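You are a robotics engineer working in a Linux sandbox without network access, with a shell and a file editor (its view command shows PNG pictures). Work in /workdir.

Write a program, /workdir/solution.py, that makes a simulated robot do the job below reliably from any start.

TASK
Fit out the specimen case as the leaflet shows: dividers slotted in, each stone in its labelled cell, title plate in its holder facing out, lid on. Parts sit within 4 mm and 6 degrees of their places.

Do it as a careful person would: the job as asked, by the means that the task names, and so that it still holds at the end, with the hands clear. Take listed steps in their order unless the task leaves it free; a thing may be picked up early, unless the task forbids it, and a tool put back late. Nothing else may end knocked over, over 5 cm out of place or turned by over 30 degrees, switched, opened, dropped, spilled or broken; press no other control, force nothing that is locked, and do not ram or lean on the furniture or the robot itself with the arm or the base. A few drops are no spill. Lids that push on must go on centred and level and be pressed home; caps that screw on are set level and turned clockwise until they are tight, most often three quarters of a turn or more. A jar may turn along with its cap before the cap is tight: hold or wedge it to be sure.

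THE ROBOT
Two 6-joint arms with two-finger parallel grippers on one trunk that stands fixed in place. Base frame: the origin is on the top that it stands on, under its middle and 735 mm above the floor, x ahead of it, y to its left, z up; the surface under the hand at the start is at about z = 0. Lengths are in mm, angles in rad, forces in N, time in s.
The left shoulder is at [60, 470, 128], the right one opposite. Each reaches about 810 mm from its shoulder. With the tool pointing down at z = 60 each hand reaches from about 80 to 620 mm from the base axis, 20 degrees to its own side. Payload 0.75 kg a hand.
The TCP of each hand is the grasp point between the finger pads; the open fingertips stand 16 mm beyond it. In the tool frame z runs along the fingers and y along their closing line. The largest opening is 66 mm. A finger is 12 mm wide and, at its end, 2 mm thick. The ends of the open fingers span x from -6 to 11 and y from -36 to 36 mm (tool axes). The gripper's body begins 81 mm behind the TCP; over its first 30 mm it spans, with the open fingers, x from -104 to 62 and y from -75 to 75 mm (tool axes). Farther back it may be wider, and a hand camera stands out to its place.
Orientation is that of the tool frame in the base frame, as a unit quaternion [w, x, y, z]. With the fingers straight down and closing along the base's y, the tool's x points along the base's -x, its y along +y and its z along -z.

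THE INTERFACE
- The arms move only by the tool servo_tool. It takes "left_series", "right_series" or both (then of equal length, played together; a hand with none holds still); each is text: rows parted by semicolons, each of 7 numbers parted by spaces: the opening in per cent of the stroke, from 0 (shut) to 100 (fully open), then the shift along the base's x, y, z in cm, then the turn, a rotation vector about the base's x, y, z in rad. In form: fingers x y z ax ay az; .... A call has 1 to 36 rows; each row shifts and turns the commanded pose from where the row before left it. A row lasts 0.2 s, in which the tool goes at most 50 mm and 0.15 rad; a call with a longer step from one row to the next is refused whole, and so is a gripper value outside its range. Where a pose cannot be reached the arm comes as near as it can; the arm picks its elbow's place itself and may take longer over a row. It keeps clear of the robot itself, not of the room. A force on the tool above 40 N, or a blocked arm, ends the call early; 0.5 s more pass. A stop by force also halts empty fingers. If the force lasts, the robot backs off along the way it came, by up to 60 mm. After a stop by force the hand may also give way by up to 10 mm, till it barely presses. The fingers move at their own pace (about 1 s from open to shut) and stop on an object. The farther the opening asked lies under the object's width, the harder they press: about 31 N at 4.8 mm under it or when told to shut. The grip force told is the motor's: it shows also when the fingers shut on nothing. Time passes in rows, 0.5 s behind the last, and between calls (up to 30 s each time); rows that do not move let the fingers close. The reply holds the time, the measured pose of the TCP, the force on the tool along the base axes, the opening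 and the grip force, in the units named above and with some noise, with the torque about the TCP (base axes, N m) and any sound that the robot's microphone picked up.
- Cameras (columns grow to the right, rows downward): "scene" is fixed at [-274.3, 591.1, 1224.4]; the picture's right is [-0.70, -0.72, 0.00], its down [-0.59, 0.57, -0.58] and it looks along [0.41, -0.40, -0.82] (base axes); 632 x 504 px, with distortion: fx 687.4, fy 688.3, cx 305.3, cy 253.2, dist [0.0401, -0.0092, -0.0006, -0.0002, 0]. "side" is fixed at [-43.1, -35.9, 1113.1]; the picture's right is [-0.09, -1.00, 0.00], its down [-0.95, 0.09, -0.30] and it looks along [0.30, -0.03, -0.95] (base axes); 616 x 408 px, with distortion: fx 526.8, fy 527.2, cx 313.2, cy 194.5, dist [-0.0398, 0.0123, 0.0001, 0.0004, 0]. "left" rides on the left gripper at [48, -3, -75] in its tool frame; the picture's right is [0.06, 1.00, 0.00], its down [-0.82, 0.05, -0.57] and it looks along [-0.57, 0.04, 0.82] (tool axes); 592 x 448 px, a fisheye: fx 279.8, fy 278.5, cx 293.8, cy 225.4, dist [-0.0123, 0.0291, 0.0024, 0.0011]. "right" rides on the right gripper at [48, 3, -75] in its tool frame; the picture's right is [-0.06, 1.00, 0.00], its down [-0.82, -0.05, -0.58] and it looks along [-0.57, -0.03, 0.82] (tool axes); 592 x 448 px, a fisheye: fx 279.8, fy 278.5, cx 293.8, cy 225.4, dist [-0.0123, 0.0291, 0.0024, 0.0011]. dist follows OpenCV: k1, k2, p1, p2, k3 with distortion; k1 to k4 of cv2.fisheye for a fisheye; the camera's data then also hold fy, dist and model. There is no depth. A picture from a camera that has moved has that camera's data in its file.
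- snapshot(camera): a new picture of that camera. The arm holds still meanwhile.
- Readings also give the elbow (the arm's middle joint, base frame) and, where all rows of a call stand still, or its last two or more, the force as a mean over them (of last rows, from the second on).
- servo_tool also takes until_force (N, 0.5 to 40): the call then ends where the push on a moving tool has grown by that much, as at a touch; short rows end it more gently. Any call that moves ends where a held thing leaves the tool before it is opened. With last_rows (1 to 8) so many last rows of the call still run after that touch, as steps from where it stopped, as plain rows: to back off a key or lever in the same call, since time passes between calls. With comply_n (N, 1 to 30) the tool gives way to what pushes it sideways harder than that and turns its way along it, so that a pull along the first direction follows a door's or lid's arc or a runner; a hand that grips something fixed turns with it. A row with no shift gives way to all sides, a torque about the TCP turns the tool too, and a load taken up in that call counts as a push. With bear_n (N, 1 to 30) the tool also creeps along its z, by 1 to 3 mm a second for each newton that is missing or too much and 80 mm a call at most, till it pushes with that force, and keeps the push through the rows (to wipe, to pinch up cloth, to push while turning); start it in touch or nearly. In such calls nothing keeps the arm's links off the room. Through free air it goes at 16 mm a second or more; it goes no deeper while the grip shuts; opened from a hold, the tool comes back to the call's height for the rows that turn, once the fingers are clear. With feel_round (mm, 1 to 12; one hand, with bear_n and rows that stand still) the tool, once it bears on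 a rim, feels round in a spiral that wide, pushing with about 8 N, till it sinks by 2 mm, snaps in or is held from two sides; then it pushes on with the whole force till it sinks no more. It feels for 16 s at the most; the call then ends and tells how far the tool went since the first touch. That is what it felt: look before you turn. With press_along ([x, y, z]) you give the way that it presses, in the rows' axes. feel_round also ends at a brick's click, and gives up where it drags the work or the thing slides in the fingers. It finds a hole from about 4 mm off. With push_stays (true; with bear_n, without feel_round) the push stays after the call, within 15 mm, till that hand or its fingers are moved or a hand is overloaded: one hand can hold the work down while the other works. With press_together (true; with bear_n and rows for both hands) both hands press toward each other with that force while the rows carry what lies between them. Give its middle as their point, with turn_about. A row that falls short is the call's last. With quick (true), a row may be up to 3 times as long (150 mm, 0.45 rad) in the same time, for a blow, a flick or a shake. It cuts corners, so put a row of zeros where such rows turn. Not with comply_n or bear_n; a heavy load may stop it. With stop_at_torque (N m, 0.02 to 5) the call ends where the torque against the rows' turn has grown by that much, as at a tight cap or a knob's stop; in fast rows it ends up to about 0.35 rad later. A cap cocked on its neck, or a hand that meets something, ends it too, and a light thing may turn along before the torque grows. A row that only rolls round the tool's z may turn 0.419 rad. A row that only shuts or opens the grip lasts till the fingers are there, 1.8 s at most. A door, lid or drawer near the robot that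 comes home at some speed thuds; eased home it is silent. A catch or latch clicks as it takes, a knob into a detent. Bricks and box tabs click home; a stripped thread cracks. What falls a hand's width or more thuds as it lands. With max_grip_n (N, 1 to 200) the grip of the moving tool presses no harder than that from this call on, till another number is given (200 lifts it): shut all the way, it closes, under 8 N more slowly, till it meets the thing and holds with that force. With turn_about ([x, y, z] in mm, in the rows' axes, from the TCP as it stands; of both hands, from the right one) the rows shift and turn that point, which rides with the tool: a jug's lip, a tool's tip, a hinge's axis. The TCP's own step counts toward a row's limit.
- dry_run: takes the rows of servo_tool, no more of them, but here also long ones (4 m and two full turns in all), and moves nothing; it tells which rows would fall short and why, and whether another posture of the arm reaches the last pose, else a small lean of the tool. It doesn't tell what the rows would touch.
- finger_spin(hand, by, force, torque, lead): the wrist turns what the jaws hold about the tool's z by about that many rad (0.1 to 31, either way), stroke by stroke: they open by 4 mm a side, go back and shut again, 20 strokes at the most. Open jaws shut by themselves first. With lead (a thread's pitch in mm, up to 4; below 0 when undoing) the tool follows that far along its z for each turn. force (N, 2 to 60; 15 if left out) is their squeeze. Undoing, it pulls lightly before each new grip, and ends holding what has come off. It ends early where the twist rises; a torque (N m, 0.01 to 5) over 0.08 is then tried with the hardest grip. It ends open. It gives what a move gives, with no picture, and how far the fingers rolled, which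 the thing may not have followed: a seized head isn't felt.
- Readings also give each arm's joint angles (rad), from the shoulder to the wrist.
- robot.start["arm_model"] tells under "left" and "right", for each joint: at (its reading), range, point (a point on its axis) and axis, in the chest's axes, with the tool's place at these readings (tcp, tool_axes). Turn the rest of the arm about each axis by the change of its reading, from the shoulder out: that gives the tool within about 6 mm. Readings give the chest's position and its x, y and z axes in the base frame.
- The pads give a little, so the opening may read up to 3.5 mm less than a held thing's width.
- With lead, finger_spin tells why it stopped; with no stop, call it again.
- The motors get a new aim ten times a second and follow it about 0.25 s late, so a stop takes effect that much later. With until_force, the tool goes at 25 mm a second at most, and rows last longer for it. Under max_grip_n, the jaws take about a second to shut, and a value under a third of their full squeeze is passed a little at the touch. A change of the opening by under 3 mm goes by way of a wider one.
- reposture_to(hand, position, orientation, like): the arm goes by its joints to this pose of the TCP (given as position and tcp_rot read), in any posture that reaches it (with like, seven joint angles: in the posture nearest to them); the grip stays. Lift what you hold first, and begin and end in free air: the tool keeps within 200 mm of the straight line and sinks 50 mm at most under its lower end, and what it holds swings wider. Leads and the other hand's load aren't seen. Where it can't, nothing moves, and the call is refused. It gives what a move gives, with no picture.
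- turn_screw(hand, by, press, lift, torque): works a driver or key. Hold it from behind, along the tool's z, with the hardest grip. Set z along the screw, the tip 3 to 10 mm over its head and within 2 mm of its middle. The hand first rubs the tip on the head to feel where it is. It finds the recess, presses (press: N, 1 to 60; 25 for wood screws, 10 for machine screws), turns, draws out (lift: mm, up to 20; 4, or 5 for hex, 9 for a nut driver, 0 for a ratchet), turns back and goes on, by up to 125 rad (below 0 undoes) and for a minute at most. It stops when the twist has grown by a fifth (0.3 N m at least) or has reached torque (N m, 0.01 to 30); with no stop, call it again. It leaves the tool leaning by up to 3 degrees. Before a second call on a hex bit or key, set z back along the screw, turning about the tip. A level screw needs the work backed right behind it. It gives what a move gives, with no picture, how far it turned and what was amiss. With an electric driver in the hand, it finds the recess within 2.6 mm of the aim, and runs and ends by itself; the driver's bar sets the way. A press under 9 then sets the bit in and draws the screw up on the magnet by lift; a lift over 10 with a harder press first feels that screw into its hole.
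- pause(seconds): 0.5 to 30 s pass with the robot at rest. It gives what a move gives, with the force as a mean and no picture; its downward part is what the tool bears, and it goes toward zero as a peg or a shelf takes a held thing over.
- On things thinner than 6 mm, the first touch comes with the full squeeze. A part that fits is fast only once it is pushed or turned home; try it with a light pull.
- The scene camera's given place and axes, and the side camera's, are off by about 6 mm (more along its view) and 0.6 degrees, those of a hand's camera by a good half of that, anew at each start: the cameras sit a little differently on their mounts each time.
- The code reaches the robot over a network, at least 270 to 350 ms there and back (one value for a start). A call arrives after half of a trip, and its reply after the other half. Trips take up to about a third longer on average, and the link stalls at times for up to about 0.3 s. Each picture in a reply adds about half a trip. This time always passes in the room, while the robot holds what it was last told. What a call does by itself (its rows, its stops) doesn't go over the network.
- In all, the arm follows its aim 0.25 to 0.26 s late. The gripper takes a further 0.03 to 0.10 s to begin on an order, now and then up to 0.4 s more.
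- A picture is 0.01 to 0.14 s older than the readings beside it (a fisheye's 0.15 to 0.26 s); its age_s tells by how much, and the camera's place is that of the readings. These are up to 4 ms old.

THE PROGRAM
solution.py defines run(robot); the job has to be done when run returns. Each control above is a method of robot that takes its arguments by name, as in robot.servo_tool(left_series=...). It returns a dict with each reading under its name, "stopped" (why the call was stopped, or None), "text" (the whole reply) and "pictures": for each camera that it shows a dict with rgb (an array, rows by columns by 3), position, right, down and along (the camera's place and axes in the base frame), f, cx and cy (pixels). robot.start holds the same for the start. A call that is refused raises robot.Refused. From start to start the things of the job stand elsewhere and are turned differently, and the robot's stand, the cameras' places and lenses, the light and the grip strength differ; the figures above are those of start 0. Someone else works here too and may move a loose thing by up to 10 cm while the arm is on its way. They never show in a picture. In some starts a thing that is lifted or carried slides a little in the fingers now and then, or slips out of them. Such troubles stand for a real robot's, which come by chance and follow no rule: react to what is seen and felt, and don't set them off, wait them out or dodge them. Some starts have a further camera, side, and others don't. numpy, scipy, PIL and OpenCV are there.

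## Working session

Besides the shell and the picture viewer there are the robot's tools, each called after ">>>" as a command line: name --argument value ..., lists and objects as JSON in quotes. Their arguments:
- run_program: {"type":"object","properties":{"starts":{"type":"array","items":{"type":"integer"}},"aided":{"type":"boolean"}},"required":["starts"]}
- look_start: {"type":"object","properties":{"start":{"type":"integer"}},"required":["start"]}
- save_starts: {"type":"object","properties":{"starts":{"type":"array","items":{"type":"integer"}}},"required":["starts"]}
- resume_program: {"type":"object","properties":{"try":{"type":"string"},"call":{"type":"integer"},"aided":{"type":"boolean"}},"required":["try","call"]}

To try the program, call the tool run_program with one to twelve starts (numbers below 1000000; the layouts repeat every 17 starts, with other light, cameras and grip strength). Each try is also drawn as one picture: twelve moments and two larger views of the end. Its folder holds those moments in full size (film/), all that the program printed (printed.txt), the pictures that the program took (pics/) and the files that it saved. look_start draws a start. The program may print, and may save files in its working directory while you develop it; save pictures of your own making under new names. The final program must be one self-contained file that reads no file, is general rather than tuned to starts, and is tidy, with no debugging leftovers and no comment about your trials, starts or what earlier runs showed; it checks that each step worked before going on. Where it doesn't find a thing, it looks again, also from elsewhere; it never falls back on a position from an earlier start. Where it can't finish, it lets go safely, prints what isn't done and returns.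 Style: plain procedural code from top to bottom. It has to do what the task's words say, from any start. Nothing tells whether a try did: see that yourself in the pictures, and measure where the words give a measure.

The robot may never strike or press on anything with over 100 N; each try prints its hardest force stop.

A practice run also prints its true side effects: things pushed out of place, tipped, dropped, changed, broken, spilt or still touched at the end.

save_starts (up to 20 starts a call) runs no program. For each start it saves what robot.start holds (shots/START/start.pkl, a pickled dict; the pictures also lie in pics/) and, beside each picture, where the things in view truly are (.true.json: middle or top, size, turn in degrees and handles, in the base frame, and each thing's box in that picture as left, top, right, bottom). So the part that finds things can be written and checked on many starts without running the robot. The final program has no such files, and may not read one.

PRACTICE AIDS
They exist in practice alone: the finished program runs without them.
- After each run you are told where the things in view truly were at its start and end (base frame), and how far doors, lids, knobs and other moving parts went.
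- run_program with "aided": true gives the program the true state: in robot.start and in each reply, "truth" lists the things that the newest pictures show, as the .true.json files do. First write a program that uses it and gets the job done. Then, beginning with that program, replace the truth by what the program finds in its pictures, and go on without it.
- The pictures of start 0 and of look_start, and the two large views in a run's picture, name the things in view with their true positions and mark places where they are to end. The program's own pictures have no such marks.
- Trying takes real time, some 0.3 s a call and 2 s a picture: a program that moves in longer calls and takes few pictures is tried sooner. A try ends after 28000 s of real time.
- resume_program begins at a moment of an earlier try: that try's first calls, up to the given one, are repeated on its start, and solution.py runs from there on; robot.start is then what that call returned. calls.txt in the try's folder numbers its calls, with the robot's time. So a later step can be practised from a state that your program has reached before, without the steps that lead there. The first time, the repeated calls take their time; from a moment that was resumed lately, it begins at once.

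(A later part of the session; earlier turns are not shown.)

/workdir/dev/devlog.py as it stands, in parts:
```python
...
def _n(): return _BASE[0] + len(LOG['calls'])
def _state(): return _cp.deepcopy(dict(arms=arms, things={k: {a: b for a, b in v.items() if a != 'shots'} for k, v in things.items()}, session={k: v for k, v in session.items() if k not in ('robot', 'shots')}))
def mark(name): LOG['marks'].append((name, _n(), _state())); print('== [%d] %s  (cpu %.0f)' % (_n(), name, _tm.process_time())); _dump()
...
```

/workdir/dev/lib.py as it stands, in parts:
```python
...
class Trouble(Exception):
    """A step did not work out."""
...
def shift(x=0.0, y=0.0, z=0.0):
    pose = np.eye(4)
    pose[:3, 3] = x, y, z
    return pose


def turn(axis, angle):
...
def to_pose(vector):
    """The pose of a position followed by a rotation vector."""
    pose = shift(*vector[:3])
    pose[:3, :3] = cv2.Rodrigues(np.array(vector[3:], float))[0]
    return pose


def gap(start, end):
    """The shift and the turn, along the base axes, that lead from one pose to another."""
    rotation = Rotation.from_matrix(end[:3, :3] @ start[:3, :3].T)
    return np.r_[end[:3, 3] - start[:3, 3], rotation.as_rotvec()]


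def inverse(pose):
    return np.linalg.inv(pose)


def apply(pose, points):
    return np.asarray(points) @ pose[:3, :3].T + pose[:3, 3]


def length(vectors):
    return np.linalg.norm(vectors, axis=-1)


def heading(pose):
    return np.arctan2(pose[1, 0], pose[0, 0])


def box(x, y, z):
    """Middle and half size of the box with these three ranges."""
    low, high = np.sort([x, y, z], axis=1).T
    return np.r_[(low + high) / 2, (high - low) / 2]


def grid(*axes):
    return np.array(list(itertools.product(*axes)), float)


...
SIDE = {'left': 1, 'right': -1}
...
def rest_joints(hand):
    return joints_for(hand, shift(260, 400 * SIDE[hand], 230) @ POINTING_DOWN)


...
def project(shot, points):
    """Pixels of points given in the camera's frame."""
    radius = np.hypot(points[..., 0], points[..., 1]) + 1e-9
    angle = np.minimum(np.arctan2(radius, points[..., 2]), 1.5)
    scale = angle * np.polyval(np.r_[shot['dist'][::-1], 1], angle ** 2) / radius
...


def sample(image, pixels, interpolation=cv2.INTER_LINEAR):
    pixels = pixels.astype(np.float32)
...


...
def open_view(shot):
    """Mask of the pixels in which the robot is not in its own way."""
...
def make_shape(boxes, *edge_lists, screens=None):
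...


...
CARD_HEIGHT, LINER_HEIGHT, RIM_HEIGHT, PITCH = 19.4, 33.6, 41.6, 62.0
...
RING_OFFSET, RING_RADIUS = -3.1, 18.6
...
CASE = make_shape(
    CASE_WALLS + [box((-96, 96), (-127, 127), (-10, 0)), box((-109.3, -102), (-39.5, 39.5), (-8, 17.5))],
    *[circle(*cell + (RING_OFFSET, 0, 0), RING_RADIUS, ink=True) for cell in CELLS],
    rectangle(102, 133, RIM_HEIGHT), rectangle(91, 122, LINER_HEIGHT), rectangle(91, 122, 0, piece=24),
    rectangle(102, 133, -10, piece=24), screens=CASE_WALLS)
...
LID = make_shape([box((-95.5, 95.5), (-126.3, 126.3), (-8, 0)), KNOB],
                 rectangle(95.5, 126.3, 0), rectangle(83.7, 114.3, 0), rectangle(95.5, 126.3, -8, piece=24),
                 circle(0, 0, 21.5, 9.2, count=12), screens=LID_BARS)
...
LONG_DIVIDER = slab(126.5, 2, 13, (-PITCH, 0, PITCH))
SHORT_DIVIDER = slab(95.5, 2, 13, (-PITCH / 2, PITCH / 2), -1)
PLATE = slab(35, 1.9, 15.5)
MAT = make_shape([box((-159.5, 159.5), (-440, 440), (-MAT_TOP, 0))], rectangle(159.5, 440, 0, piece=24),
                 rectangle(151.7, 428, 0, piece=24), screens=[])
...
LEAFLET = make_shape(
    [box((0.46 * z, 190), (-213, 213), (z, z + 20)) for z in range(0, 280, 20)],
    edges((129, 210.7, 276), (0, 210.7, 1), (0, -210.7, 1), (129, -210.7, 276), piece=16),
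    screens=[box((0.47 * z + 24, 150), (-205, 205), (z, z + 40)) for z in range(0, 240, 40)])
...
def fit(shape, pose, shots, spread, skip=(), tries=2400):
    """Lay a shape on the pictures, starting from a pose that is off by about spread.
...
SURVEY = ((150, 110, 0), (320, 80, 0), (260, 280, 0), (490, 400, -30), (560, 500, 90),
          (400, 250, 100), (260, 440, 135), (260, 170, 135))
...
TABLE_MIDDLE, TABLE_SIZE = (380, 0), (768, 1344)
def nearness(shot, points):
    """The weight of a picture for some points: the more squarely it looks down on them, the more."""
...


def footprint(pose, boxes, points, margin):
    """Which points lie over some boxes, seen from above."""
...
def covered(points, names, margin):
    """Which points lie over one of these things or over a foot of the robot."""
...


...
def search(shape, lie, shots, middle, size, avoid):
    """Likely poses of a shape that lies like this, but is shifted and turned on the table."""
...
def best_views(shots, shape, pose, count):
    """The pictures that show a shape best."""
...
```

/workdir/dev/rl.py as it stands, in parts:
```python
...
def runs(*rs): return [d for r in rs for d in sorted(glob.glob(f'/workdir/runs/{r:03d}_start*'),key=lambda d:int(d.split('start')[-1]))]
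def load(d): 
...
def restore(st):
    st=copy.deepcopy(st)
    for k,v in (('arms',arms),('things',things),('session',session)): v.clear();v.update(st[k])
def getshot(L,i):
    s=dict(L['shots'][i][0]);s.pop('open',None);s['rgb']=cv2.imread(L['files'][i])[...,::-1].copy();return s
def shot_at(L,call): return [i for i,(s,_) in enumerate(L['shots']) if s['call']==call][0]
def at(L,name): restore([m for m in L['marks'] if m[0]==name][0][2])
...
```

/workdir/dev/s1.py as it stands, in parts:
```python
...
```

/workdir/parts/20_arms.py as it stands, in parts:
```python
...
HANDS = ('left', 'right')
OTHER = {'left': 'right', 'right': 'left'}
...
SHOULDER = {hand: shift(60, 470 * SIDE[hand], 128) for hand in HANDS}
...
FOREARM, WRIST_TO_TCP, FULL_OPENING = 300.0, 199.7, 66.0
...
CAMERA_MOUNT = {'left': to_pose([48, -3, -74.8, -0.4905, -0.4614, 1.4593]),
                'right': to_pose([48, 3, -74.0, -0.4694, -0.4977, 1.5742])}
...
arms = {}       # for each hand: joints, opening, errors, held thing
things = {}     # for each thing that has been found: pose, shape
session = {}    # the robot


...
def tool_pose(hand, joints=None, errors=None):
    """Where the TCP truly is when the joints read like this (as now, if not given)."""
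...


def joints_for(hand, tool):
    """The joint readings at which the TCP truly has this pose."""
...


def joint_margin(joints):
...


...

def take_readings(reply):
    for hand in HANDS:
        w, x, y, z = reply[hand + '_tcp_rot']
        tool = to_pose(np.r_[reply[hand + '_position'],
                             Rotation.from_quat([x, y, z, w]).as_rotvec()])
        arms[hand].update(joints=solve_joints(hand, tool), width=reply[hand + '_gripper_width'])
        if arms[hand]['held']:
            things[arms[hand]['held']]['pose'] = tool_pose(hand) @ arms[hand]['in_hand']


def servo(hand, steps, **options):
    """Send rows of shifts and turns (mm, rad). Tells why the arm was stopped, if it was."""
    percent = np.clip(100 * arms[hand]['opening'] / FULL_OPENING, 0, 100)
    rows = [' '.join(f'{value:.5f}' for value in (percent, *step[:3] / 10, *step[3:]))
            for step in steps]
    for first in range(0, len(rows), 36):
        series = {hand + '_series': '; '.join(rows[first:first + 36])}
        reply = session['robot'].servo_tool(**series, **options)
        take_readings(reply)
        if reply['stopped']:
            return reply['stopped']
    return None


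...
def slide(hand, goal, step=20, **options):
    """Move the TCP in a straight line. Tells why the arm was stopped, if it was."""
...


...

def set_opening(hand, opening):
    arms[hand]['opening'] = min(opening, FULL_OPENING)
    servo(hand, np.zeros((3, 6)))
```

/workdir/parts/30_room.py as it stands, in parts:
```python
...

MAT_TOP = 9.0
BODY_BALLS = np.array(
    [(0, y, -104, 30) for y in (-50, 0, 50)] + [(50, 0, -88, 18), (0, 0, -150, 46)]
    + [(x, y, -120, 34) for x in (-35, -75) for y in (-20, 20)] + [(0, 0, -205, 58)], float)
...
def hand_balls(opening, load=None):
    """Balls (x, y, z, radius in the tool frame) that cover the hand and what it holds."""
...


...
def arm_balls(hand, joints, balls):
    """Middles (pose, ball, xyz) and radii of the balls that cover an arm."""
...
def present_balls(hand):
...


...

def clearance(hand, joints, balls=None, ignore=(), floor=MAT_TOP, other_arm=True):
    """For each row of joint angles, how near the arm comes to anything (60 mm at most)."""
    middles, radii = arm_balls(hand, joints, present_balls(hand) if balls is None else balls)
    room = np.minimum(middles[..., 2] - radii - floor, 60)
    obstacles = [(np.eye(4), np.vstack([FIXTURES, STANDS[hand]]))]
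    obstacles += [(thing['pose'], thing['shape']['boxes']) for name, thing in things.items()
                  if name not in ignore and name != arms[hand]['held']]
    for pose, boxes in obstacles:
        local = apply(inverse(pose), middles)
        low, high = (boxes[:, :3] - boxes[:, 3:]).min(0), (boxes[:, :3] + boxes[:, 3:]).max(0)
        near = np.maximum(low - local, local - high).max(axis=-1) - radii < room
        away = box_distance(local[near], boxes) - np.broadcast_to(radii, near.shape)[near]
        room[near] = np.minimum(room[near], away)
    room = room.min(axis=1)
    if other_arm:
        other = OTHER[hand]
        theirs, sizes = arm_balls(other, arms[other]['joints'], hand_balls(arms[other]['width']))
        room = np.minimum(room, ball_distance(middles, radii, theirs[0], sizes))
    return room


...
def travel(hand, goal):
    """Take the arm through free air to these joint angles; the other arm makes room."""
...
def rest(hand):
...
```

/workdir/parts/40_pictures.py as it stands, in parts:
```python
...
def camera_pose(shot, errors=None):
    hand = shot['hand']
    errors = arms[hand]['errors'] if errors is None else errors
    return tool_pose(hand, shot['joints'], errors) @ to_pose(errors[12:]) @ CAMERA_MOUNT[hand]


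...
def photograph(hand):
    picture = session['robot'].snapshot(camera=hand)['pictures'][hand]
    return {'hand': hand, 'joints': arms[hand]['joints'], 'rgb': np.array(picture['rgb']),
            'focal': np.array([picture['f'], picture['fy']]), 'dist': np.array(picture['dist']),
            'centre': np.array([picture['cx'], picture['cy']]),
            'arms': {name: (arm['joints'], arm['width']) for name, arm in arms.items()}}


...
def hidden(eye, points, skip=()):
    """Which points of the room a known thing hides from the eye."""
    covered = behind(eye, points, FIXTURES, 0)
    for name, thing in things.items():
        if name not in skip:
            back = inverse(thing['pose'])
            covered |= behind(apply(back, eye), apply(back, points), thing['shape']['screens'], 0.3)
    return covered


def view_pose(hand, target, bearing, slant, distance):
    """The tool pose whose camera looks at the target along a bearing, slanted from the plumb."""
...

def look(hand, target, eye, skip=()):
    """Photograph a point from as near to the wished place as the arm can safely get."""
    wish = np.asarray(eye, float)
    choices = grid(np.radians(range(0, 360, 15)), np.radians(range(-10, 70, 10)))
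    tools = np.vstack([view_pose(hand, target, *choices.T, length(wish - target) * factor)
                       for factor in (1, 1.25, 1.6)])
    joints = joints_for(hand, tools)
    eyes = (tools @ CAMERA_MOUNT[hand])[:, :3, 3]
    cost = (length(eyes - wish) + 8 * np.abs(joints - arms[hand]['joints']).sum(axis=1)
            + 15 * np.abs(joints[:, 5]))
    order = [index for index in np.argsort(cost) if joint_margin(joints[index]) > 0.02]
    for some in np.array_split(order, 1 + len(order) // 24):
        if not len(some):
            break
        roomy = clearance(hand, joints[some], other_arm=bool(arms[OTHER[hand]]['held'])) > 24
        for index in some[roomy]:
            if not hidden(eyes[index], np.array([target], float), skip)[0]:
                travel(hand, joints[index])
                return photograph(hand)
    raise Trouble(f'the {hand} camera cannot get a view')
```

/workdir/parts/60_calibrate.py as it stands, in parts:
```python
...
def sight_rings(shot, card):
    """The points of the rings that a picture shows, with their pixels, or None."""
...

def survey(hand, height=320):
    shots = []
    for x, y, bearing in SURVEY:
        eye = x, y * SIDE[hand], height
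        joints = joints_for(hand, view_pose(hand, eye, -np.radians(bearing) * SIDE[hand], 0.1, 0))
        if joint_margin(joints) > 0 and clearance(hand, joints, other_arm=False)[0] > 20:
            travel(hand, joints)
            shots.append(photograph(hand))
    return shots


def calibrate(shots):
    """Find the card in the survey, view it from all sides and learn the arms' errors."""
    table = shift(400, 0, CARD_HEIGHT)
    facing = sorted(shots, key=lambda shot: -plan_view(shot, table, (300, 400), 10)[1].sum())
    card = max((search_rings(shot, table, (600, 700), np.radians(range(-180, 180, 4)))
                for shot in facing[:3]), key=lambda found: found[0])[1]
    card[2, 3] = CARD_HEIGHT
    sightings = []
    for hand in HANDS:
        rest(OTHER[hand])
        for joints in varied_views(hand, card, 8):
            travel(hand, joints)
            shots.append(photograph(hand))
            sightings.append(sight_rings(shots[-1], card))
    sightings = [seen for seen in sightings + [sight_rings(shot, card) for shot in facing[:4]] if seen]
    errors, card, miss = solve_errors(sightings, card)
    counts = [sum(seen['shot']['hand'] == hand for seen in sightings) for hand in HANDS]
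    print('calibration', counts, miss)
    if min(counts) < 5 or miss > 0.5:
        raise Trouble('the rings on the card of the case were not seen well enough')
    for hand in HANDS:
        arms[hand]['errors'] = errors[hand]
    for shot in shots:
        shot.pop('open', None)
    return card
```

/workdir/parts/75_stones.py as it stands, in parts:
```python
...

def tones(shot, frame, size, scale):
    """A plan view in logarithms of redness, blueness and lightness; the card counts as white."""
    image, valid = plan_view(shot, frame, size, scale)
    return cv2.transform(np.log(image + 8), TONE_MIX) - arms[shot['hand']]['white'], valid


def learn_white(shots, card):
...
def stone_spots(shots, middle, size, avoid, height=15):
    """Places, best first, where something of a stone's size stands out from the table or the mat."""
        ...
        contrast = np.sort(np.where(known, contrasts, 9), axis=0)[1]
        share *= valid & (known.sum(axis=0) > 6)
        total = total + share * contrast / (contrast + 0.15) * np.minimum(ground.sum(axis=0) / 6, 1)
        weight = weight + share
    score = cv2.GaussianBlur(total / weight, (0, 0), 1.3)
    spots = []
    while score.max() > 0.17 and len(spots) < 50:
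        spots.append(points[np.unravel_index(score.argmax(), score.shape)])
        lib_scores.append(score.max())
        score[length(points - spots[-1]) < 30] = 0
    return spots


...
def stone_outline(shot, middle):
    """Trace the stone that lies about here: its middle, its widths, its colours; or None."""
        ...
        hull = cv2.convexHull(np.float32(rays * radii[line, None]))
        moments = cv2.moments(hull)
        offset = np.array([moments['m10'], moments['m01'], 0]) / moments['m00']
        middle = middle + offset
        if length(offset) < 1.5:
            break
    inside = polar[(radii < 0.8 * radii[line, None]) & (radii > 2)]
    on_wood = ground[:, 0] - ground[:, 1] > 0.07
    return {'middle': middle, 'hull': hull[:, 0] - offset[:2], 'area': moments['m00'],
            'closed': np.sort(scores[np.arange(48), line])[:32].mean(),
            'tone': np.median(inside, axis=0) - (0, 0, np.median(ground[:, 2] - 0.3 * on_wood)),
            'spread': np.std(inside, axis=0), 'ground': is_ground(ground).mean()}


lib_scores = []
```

```bash
cd /workdir; python - <<'E'
import re
p='parts/20_arms.py'
s=open(p).read()
s=s.replace("""session = {}    # the robot
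""","""doubted = set()  # the things that are no longer where they were seen
session = {}    # the robot
""")
s=s.replace("""        take_readings(reply)
        if reply['stopped']:""","""        take_readings(reply)
        check_grips()
        if reply['stopped']:""")
s=s.replace('''def servo(hand''','''def check_grips():
    """Notice a thing that has slipped out: the fingers have then closed further."""
    for arm in arms.values():
        if arm['held'] and arm['width'] < 0.4 * arm['grip']:
            name, arm['held'] = arm['held'], None
            doubted.add(name)
            raise Trouble(f'the {name} has slipped out of the fingers')


def servo(hand''')
s=s.replace('''def set_opening(hand, opening):
    arms[hand]['opening'] = min(opening, FULL_OPENING)
    servo(hand, np.zeros((3, 6)))
''','''def set_opening(hand, opening):
    arms[hand]['opening'] = min(opening, FULL_OPENING)
    servo(hand, np.zeros((4, 6)))
''')
open(p,'w').write(s)

p='parts/30_room.py'
s=open(p).read()
s=s.replace("MAT_TOP = 9.0\n","MAT_TOP = 9.0\nLOOSE_TOP, HOVER = 50.0, 74.0    # no way leads lower than the one; hands wait at the other\n")
s=s.replace("floor=MAT_TOP, other_arm","floor=LOOSE_TOP, other_arm")
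s=s.replace("""                  if name not in ignore and name != arms[hand]['held']]""","""                  if name not in (*ignore, *doubted, arms[hand]['held'])]""")
s=s.rstrip()+'''


def hover_pose(hand, tool):
    """The tool pose right above this one at which the hand and its load clear the case."""
    balls = present_balls(hand)
    return shift(z=max(HOVER - (apply(tool, balls[:, :3])[:, 2] - balls[:, 3]).min(), 0)) @ tool


def rise(hand):
    goal = hover_pose(hand, tool_pose(hand))
    if goal[2, 3] > tool_pose(hand)[2, 3] + 5 and slide(hand, goal, step=14):
        raise Trouble(f'the {hand} hand was stopped on its way up')


'''
open(p,'w').write(s)

p='parts/40_pictures.py'
s=open(p).read()
s=s.replace('''    return tool_pose(hand, shot['joints'], errors) @ to_pose(errors[12:]) @ CAMERA_MOUNT[hand]
''','''    tool = shot['correction'] @ tool_pose(hand, shot['joints'], errors)
    return tool @ to_pose(errors[12:]) @ CAMERA_MOUNT[hand]
''')
s=s.replace("""'centre': np.array([picture['cx'], picture['cy']]),""","""'centre': np.array([picture['cx'], picture['cy']]), 'correction': np.eye(4),""")
s=s.replace("        if name not in skip:","        if name not in skip and name not in doubted:")
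a=s.index('def look(')
s=s[:a]+'''def behind_arm(hand, eye, points):
    """Which points an arm hides from the eye."""
    middles, radii = arm_balls(hand, arms[hand]['joints'], hand_balls(arms[hand]['width']))
    rays, middles = (points - eye)[:, None], middles[0] - eye
    along = np.clip((rays * middles).sum(axis=2) / length(rays) ** 2, 0, 1)
    return (length(along[..., None] * rays - middles) < radii + 5).any(axis=1)


def look(hand, points, eye, skip=()):
    """Photograph some points from as near to the wished place as the arm can safely get."""
    points, other = np.atleast_2d(points), OTHER[hand]
    target, busy = points.mean(axis=0), bool(arms[other]['held'])
    choices = grid(np.radians(range(0, 360, 15)), np.radians(range(-10, 70, 10)))
    tools = np.vstack([view_pose(hand, target, *choices.T, length(eye - target) * factor)
                       for factor in (1, 1.25, 1.6)])
    joints = joints_for(hand, tools)
    eyes = (tools @ CAMERA_MOUNT[hand])[:, :3, 3]
    cost = length(eyes - eye) + 8 * np.abs(joints - arms[hand]['joints']).sum(axis=1)
    order = np.array([index for index in np.argsort(cost)
                      if joint_margin(joints[index]) > 0.02][:120], int)
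    if len(order):
        order = order[clearance(hand, joints[order], other_arm=busy) > 24][:30]
    for index in order:
        unseen = hidden(eyes[index], points, skip) | (busy & behind_arm(other, eyes[index], points))
        cost[index] += 400 * unseen.mean()
    if not len(order):
        raise Trouble(f'the {hand} camera cannot get a view')
    arms[hand]['opening'] = 0 if arms[hand]['held'] else FULL_OPENING
    travel(hand, joints[order[cost[order].argmin()]])
    if not busy and behind_arm(other, camera_pose(view_now(hand))[:3, 3], points).any():
        rest(other)
    return photograph(hand)


'''
s=s.replace("camera_pose(view_now(hand))[:3, 3]","(tool_pose(hand) @ CAMERA_MOUNT[hand])[:3, 3]")
open(p,'w').write(s)

p='parts/75_stones.py'
s=open(p).read()
s=s.replace("        lib_scores.append(score.max())\n","").replace("\n\nlib_scores = []\n","\n\n")
s=s.replace('''def tones(''','''# In the order of the cells: length, width and height; redness, blueness and lightness; and how
# much those three vary with the light.
STONES = {
    'amethyst': ((37, 31, 27), (0.42, 0.93, -0.25), (0.08, 0.12, 0.2)),
    'pyrite': ((29, 26, 25), (0.06, -0.68, 0.45), (0.09, 0.4, 0.45)),
    'malachite': ((39, 30, 21), (-0.94, -0.41, -0.18), (0.14, 0.08, 0.2)),
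    'quartz crystal': ((41, 24, 20), (-0.02, 0.07, 0.66), (0.05, 0.06, 0.22)),
    'jasper': ((36, 30, 23), (1.05, -0.15, -0.38), (0.14, 0.08, 0.2)),
    'ammonite': ((39, 37, 16), (0.23, -0.25, 0.07), (0.06, 0.07, 0.2)),
    'sodalite': ((36, 31, 25), (-0.36, 0.7, -0.06), (0.09, 0.12, 0.2)),
    'sulphur': ((35, 31, 26), (0.04, -0.96, 0.38), (0.05, 0.16, 0.22)),
    'obsidian': ((36, 28, 22), (-0.02, 0.11, -0.94), (0.06, 0.07, 0.3)),
    'rose quartz': ((35, 30, 25), (0.18, 0.14, 0.59), (0.07, 0.06, 0.2)),
    'sea urchin': ((38, 36, 22), (-0.04, 0.06, 0.47), (0.05, 0.06, 0.2)),
    'carnelian': ((38, 27, 21), (0.51, -0.86, 0.03), (0.11, 0.12, 0.2))}


def tones(''')
s=s.replace("""    return {'middle': middle, 'hull': hull[:, 0] - offset[:2], 'area': moments['m00'],""","""    return {'middle': middle, 'widths': np.ptp(hull[:, 0] @ rays[:24].T, axis=0), 'hull': hull[:, 0] - offset[:2],
            'near': nearness(shot, middle),""")
s=s.rstrip()+'''


def mismatch(name, outline):
    """How unlike a traced outline is to the named stone."""
    size, tone, variation = STONES[name]
    blur = 2.0 + 6 * (1 - outline['near'])
    misses = np.r_[(outline['tone'] - tone) / variation,
                   (outline['widths'].max() - size[0]) / (1.5 * blur),
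                   (outline['widths'].min() - size[1]) / blur]
    return (3 * np.log1p(misses ** 2 / 5).sum() + np.log(np.divide(variation, (0.07, 0.1, 0.2))).sum() / 2
            + 12 * max(1.1 - outline['closed'], 0))


def support_height(points):
    return np.select([footprint(things[name]['pose'], things[name]['shape']['boxes'], points, 0)
                      for name in ('case', 'mat')], [CARD_HEIGHT, MAT_TOP], 0)


def note_stone(name, outline, eye):
    """Enter a stone among the things; its frame's y runs the way in which it is narrowest."""
    widths, height = outline['widths'], STONES[name][0][2]
    narrowest = widths.argmin()
    widths = np.roll(widths, -narrowest)
    middle = outline['middle']
    level = support_height(middle + grid((-7, 0, 7), (-7, 0, 7), [0])).mean() + height / 2
    middle = eye + (middle - eye) * (level - eye[2]) / (middle[2] - eye[2])
    shape = make_shape([(0, 0, 0, widths[12] / 2 - 1, widths[0] / 2 - 1, height / 2)])
    things[name] = {'shape': shape, 'widths': widths,
                    'pose': shift(*middle) @ turn('z', narrowest * np.pi / 24 - np.pi / 2)}
    doubted.discard(name)


def find_stones(names, shots, middle=TABLE_MIDDLE, size=TABLE_SIZE):
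    """Share out the names among the stones that the pictures show and that have none yet."""
    avoid = [name for name in things if name not in (*names, *doubted, 'mat')]
    sightings = []
    for spot in stone_spots(shots, middle, size, avoid):
        views = [shot for shot in sorted(shots, key=lambda shot: -nearness(shot, spot))[:6]
                 if nearness(shot, spot) > 0.1
                 and not hidden(camera_pose(shot)[:3, 3], spot[None], names)[0]]
        seen = list(itertools.islice(((outline, shot) for shot in views
                                      if (outline := stone_outline(shot, spot))), 3))
        if seen and seen[0][0]['closed'] > 0.8 and all(
                length(seen[0][0]['middle'] - other[0][0]['middle']) > 18 for other in sightings):
            sightings.append(seen)
    costs = np.full((len(names), len(sightings) + len(names)), 9.0)
    for column, seen in enumerate(sightings):
        costs[:, column] = np.average([[mismatch(name, outline) for name in names] for outline, _ in seen],
                                      weights=[outline['near'] for outline, _ in seen], axis=0)
    for row, column in zip(*linear_sum_assignment(costs)):
        if column < len(sightings):
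            outline, shot = sightings[column][0]
            note_stone(names[row], outline, camera_pose(shot)[:3, 3])
            print('   %s %.1f next %.1f/%.1f' % (names[row], costs[row, column], np.sort(np.delete(costs[row], column))[0], np.sort(np.delete(costs[:, column], row), axis=0)[:1].sum()), things[names[row]]['pose'][:3, 3].round())


'''
open(p,'w').write(s)
E
cat > parts/80_locate.py <<'E'
# --------------------------------------------------------------------------
# Knowing where everything is
# --------------------------------------------------------------------------

LONG_DIVIDERS = ('first long divider', 'second long divider')
SHORT_DIVIDERS = ('first short divider', 'second short divider', 'third short divider')
DIVIDERS = LONG_DIVIDERS + SHORT_DIVIDERS
SHAPES = {'case': CASE, 'mat': MAT, 'leaflet': LEAFLET, 'lid': LID,
          **dict.fromkeys(LONG_DIVIDERS, LONG_DIVIDER), **dict.fromkeys(SHORT_DIVIDERS, SHORT_DIVIDER),
          'title plate': PLATE}
HALF_TURN = turn('z', np.pi)


def note(name, pose):
    """Enter where a part is; what sits in the case goes along with it."""
    things.setdefault(name, {'shape': SHAPES[name]})['pose'] = pose
    doubted.discard(name)
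    for thing in things.values():
        if name == 'case' and 'seat' in thing:
            thing['pose'] = pose @ thing['seat']


def lies(name):
    """The ways in which a part may lie on the table, the likeliest first."""
    boxes = SHAPES[name]['boxes']
    foot = (boxes[:, 5] - boxes[:, 2]).max()
    if name in ('mat', 'leaflet'):
        return [shift(z=foot)]
    return [shift(z=MAT_TOP + foot), shift(z=foot)]


def find_part(name, shots, middle=TABLE_MIDDLE, size=TABLE_SIZE):
    shape = SHAPES[name]
    avoid = [other for other, thing in things.items() if other not in (name, *doubted)
             and (other != 'mat' or name == 'leaflet') and 'seat' not in thing]
    skip = [other for other in things if other not in avoid]
    spread = (3, 12, 0.5, 0.1, 1, 1) if name == 'leaflet' else (3, 2, 1.5, 0.5, 0.7, 1)
    for lie in lies(name):
        poses = search(shape, lie, shots, middle, size, avoid)
        if name in ('case', 'leaflet'):
            poses += [pose @ HALF_TURN for pose in poses]
        pose, quality = max((fit(shape, pose, best_views(shots, shape, pose, 4), spread, skip)
                             for pose in poses), key=lambda found: found[1])
        print('   find', name, round(quality, 2), pose[:3, 3].round(), round(np.degrees(heading(pose))))
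        if quality > 0.56:
            return note(name, pose)


def find(names, shots, *region):
    for name in names:
        if name in SHAPES:
            find_part(name, shots, *region)
    if stones := [name for name in names if name in STONES]:
        find_stones(stones, shots, *region)


def is_known(name):
    return name in things and name not in doubted


def free_hands():
    return [hand for hand in HANDS if not arms[hand]['held']]


def find_again(name):
    """Look round the place where a thing was last seen, then over the whole table."""
    if name in things:
        middle = np.r_[things[name]['pose'][:2, 3], 25]
        hand = min(free_hands(), key=lambda hand: length(SHOULDER[hand][:3, 3] - middle))
        shots = [look(hand, middle + (*aside, 0), middle + (*aside, 270) + (-40, 0, 0), things)
                 for aside in ((0, 60), (0, -60), (-70, 0))]
        find([name], shots, middle[:2], (480, 480))
    for height in (300, 350):
        if not is_known(name):
            find([name], [shot for hand in free_hands() for shot in survey(hand, height)])
    if not is_known(name):
        raise Trouble(f'the {name} is nowhere to be seen')


def confirm(name, shot):
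    """Make a thing's place exact from a close picture, in which it has to show where expected."""
    thing = things[name]
    if name in STONES:
        outline = stone_outline(shot, thing['pose'][:3, 3])
        print('   confirm', name, outline and round(mismatch(name, outline), 1))
        if outline and mismatch(name, outline) < 7:
            return note_stone(name, outline, camera_pose(shot)[:3, 3])
    else:
        pose, spread = thing['pose'], (2, 2, 1.5, 0.3, 0.4, 0.7)
        if name == 'case':
            pose = shift(*pose[:2, 3], CARD_HEIGHT) @ turn('z', heading(pose))
        pose, quality = fit(thing['shape'], pose, [shot], spread, [name])
        print('   confirm', name, round(quality, 2), (gap(thing['pose'], pose) * [1, 1, 1, 57, 57, 57]).round(1))
        if quality > 0.45:
            return note(name, pose)
    doubted.add(name)
    raise Trouble(f'the {name} is not where it was')


def explore():
    """Look over the table, learn the arms' errors and find the things of the job."""
    # Until it has been seen, the space beyond the hands counts as taken.
    things['unseen'] = {'pose': np.eye(4), 'shape': make_shape(
        box((495, 700), (-260, 260), (0, 310)), screens=[])}
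    shots = [shot for hand in HANDS for shot in survey(hand, 320)]
    card_shots = []
    card = calibrate(shots, card_shots)
    learn_white(card_shots, card)
    unseen = things.pop('unseen')
    note('case', card @ shift(-RING_OFFSET))
    find_part('mat', shots)
    if not is_known('mat'):
        raise Trouble('the mat was not found')
    find_part('leaflet', shots, things['mat']['pose'][:2, 3] + (270, 0), (304, 800))
    find(['lid', *DIVIDERS, 'title plate'], shots)
    find(STONES, shots + card_shots)
    if not is_known('leaflet'):
        things['unseen'] = unseen


E
python - <<'E'
p='/workdir/parts/60_calibrate.py'
s=open(p).read()
s=s.replace('''def survey(hand, height=320):
    shots = []
''','''def survey(hand, height):
    rest(OTHER[hand])
    arms[hand]['opening'] = FULL_OPENING
    shots = []
''')
s=s.replace("def calibrate(shots):","def calibrate(shots, card_shots):")
s=s.replace('''            shots.append(photograph(hand))
            sightings.append(sight_rings(shots[-1], card))''','''            card_shots.append(photograph(hand))
            sightings.append(sight_rings(card_shots[-1], card))''')
s=s.replace("    for shot in shots:\n        shot.pop","    for shot in shots + card_shots:\n        shot.pop")
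open(p,'w').write(s)
p='/workdir/dev/rl.py'
s=open(p).read()
s=s.replace("s.pop('open',None);","s.pop('open',None);s.setdefault('correction',np.eye(4));")
s=s.replace("v.clear();v.update(st[k])","v.clear();v.update(st[k])\n    doubted.clear();doubted.update(st.get('doubted',()))")
open(p,'w').write(s)
p='/workdir/dev/devlog.py'
s=open(p).read()
s=s.replace("dict(arms=arms, ","dict(arms=arms, doubted=doubted, ")
open(p,'w').write(s)
E
cd dev; python build.py lib; cat > f4.py <<'E'
from s1 import *
import sys
for d in runs(7):
    L=load(d);at(L,'calibrated');S=[getshot(L,i) for i in range(32)];things.clear();card=session['card'];t=time.time();print(d)
    learn_white(S[16:],card);note('case',card@shift(3.1));shots=S[:16]
    find_part('mat', shots)
    find_part('leaflet', shots, things['mat']['pose'][:2, 3] + (270, 0), (304, 800))
    find(['lid', *DIVIDERS, 'title plate'], shots)
    find(STONES, S)
    print('T',time.time()-t,[n for n in (*SHAPES,*STONES) if not is_known(n)]);pickle.dump((things,arms),open(d+'/things.pkl','wb'))
E
python f4.py > /tmp/o.txt; head -24 /tmp/o.txt; grep "^T" /tmp/o.txt; grep -E "pyrite|sulph|urchin|ammon|crystal" /tmp/o.txt | sort | awk '{printf "%s | ", $0; if (NR%3==0) print ""}' | sed 's/  */ /g'
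```

```text
/workdir/runs/007_start0
   find mat 0.79 [383.  -2.   8.] 0
   find leaflet 0.84 [561.  -3.   0.] 0
   find lid 0.82 [469. 376.  18.] 81
   find first long divider 0.87 [254. 294.  23.] -90
   find second long divider 0.83 [309. 294.  24.] -90
   find first short divider 0.88 [ 483. -303.   22.] -90
   find second short divider 0.88 [ 443. -302.   21.] -90
   find third short divider 0.82 [ 523. -303.   22.] -90
   find title plate 0.75 [248. -82.  24.] -90
   amethyst 1.0 next 9.0/11.9 [ 230. -270.   20.]
   pyrite 4.9 next 6.4/1.3 [ 432. -517.   12.]
   malachite 0.5 next 9.0/16.1 [ 396. -183.   20.]
   quartz crystal 1.6 next 1.6/3.6 [179.  -5.  10.]
   jasper 1.2 next 9.0/15.1 [ 298. -398.   20.]
   ammonite 1.1 next 9.0/8.3 [ 244. -519.    8.]
   sodalite 1.7 next 9.0/12.1 [ 381. -260.   22.]
   obsidian 0.2 next 6.9/7.6 [ 134. -206.   11.]
   rose quartz 1.4 next 4.7/7.0 [ 119. -346.   12.]
   sea urchin 0.3 next 1.3/1.8 [ 635. -254.   11.]
   carnelian 3.8 next 9.0/12.5 [ 214. -350.   10.]
T 28.763176202774048 ['sulphur']
/workdir/runs/007_start1
   find mat 0.73 [378.  49.   9.] 0
T 28.763176202774048 ['sulphur']
T 27.792212963104248 []
T 27.612945318222046 []
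T 26.93539333343506 []
T 25.604957342147827 []
T 25.309744596481323 []
T 27.56780457496643 ['sea urchin']
T 26.828907251358032 []
T 24.091110944747925 ['rose quartz']
 ammonite 0.1 next 9.0/10.4 [ 147. -171. 8.] | ammonite 0.9 next 9.0/11.8 [ 288. -134. 17.] | ammonite 1.1 next 9.0/11.8 [ 349. -142. 17.] | 
 ammonite 1.1 next 9.0/8.3 [ 244. -519. 8.] | ammonite 1.4 next 9.0/12.3 [251. 177. 17.] | ammonite 3.1 next 9.0/10.2 [ 218. -380. 11.] | 
 ammonite 3.8 next 9.0/13.3 [ 156. -186. 8.] | ammonite 5.9 next 9.0/15.3 [174. 204. 8.] | ammonite 7.5 next 9.0/10.9 [ 193. -207. 17.] | 
 pyrite 3.0 next 5.1/2.7 [ 350. -482. 12.] | pyrite 3.1 next 6.0/4.1 [174. -68. 12.] | pyrite 3.7 next 6.4/3.1 [ 307. -251. 22.] | 
 pyrite 3.9 next 5.3/7.4 [ 127. -193. 12.] | pyrite 4.1 next 5.6/6.1 [ 195. -356. 12.] | pyrite 4.3 next 5.4/2.9 [ 441. -223. 22.] | 
 pyrite 4.4 next 5.8/5.0 [ 321. -146. 22.] | pyrite 4.9 next 6.4/1.3 [ 432. -517. 12.] | pyrite 7.9 next 4.4/9.4 [ 211. -448. 12.] | 
 quartz crystal -0.1 next 2.3/5.0 [ 340. -277. 19.] | quartz crystal -0.2 next 4.5/4.8 [ 132. -114. 10.] | quartz crystal 0.4 next 5.6/5.0 [ 263. -447. 10.] | 
 quartz crystal 1.1 next 4.3/3.5 [ 260. -332. 19.] | quartz crystal 1.5 next 2.9/2.8 [165. 51. 10.] | quartz crystal 1.5 next 7.1/5.2 [ 269. -440. 10.] | 
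 quartz crystal 1.6 next 1.6/3.6 [179. -5. 10.] | quartz crystal 2.3 next 5.2/5.8 [199. -57. 10.] | quartz crystal 3.9 next 4.2/1.5 [ 207. -266. 10.] | 
 sea urchin -0.1 next 3.5/4.3 [100. -85. 11.] | sea urchin -0.1 next 5.0/2.3 [ 157. -290. 11.] | sea urchin -0.1 next 5.8/5.2 [ 173. -137. 11.] | 
 sea urchin -0.2 next 5.0/5.6 [166. -97. 11.] | sea urchin 0.1 next 1.5/4.2 [ 343. -229. 20.] | sea urchin 0.3 next 1.3/1.8 [ 635. -254. 11.] | 
 sea urchin 0.8 next 2.8/2.9 [ 645. -341. 11.] | sea urchin 1.8 next 4.8/5.5 [ 239. -353. 20.] | sulphur 0.8 next 9.0/4.4 [ 583. -377. 13.] | 
 sulphur 0.9 next 7.4/5.4 [246. 75. 22.] | sulphur 1.1 next 2.9/5.4 [242. -9. 22.] | sulphur 1.3 next 2.7/5.1 [ 235. -442. 13.] | 
 sulphur 1.3 next 5.0/5.8 [ 59. 155. 13.] | sulphur 1.5 next 3.1/6.5 [ 274. -121. 22.] | sulphur 1.5 next 6.1/6.2 [ 265. -334. 22.] | 
 sulphur 1.6 next 4.1/6.5 [ 357. -144. 22.] | T 27.56780457496643 ['sea urchin'] | T 28.763176202774048 ['sulphur'] | 
```

```bash
cd /workdir/dev; cat > cov2.py <<'E'
from s1 import *
L=load(runs(7)[0]);at(L,'calibrated');base={h:getshot(L,i) for h,i in (('left',0),('right',8))};things.clear()
for h in HANDS: arms[h]['errors']=np.zeros(18);arms[h]['joints']=rest_joints(h)
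things['unseen']={'pose':np.eye(4),'shape':make_shape(box((495,700),(-260,260),(0,310)),screens=[])}
def mk(h,x,y,b,slant=.1,height=320):
    j=joints_for(h,view_pose(h,(x,y*SIDE[h],height),-np.radians(b)*SIDE[h],slant,0))
    if joint_margin(j)<.03 or clearance(h,j,other_arm=False)[0]<25: return None
    s=dict(base[h]);s['joints']=j;s['arms']={h:(j,66),OTHER[h]:(rest_joints(OTHER[h]),66)};return s
pts=grid(np.arange(30,700,25),np.arange(-600,10,25),[15])
pts=pts[~covered(pts,[],15)&(length(pts[:,:2]-(60,-470))<660)&~((pts[:,0]>560)&(pts[:,1]>-150))]
def cov(s,P):
    Q=P[:,None]+grid((-22,22),(-22,22),[0]);v=sample(open_view(s),project(s,apply(inverse(camera_pose(s)),Q)),0).all(1);return v*nearness(s,P)
C=[(x,y,b) for x in range(60,680,40) for y in range(40,600,40) for b in range(-90,181,30)];V=[];K=[]
for c in C:
    s=mk('right',*c)
    if s: V.append(cov(s,pts));K.append(c)
V=np.array(V);print(V.shape)
def score(A):
    A=np.sort(np.concatenate([A,0*A[...,:1,:]],-2),-2);return (np.minimum(A[...,-1,:],.8)**.5+.5*np.minimum(A[...,-2,:],.5)**.5).mean(-1)
cur=np.array([cov(mk('right',*c),pts) for c in SURVEY]);print(score(cur),np.percentile(cur.max(0),[1,5,25,50]))
for n in (9,10):
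  ch=list(np.random.default_rng(n).integers(len(V),size=n))
  for it in range(4*n):
    ch.pop(0);rest_=np.sort(V[ch],0)[-2:];ch.append(int(score(np.concatenate([np.broadcast_to(rest_,(len(V),)+rest_.shape),V[:,None]],1)).argmax()))
  print(n,score(V[ch]),np.percentile(V[ch].max(0),[1,5,25,50]),[(K[i],round(float(mk('right',*K[i])['joints'][5]),1),round(float(mk('right',*K[i])['joints'][0]),1)) for i in ch])
E
python cov2.py
```

```text
(1277, 576)
1.0449433 [0.   0.15 0.46 0.77]
9 1.1570402 [0.3  0.43 0.71 0.83] [((620, 480, 150), -2.6, 0.0), ((500, 360, -30), 0.7, 0.2), ((420, 560, 90), -1.7, -0.1), ((140, 160, 180), -1.6, 1.5), ((180, 360, 60), -0.2, 0.8), ((340, 160, 90), -0.7, 0.9), ((260, 560, 90), -1.7, -0.1), ((380, 40, -90), 2.4, 0.9), ((420, 280, -90), 1.9, 0.3)]
10 1.179398 [0.3  0.45 0.73 0.84] [((340, 40, -90), 2.5, 0.9), ((460, 360, 0), 0.2, 0.2), ((100, 80, 0), 1.3, 1.3), ((380, 200, 90), -0.8, 0.8), ((620, 480, 150), -2.6, 0.0), ((260, 560, 90), -1.7, -0.1), ((100, 240, 0), 1.2, 1.2), ((500, 320, -60), 1.3, 0.2), ((420, 560, 90), -1.7, -0.1), ((260, 320, -90), 2.0, 0.4)]
```

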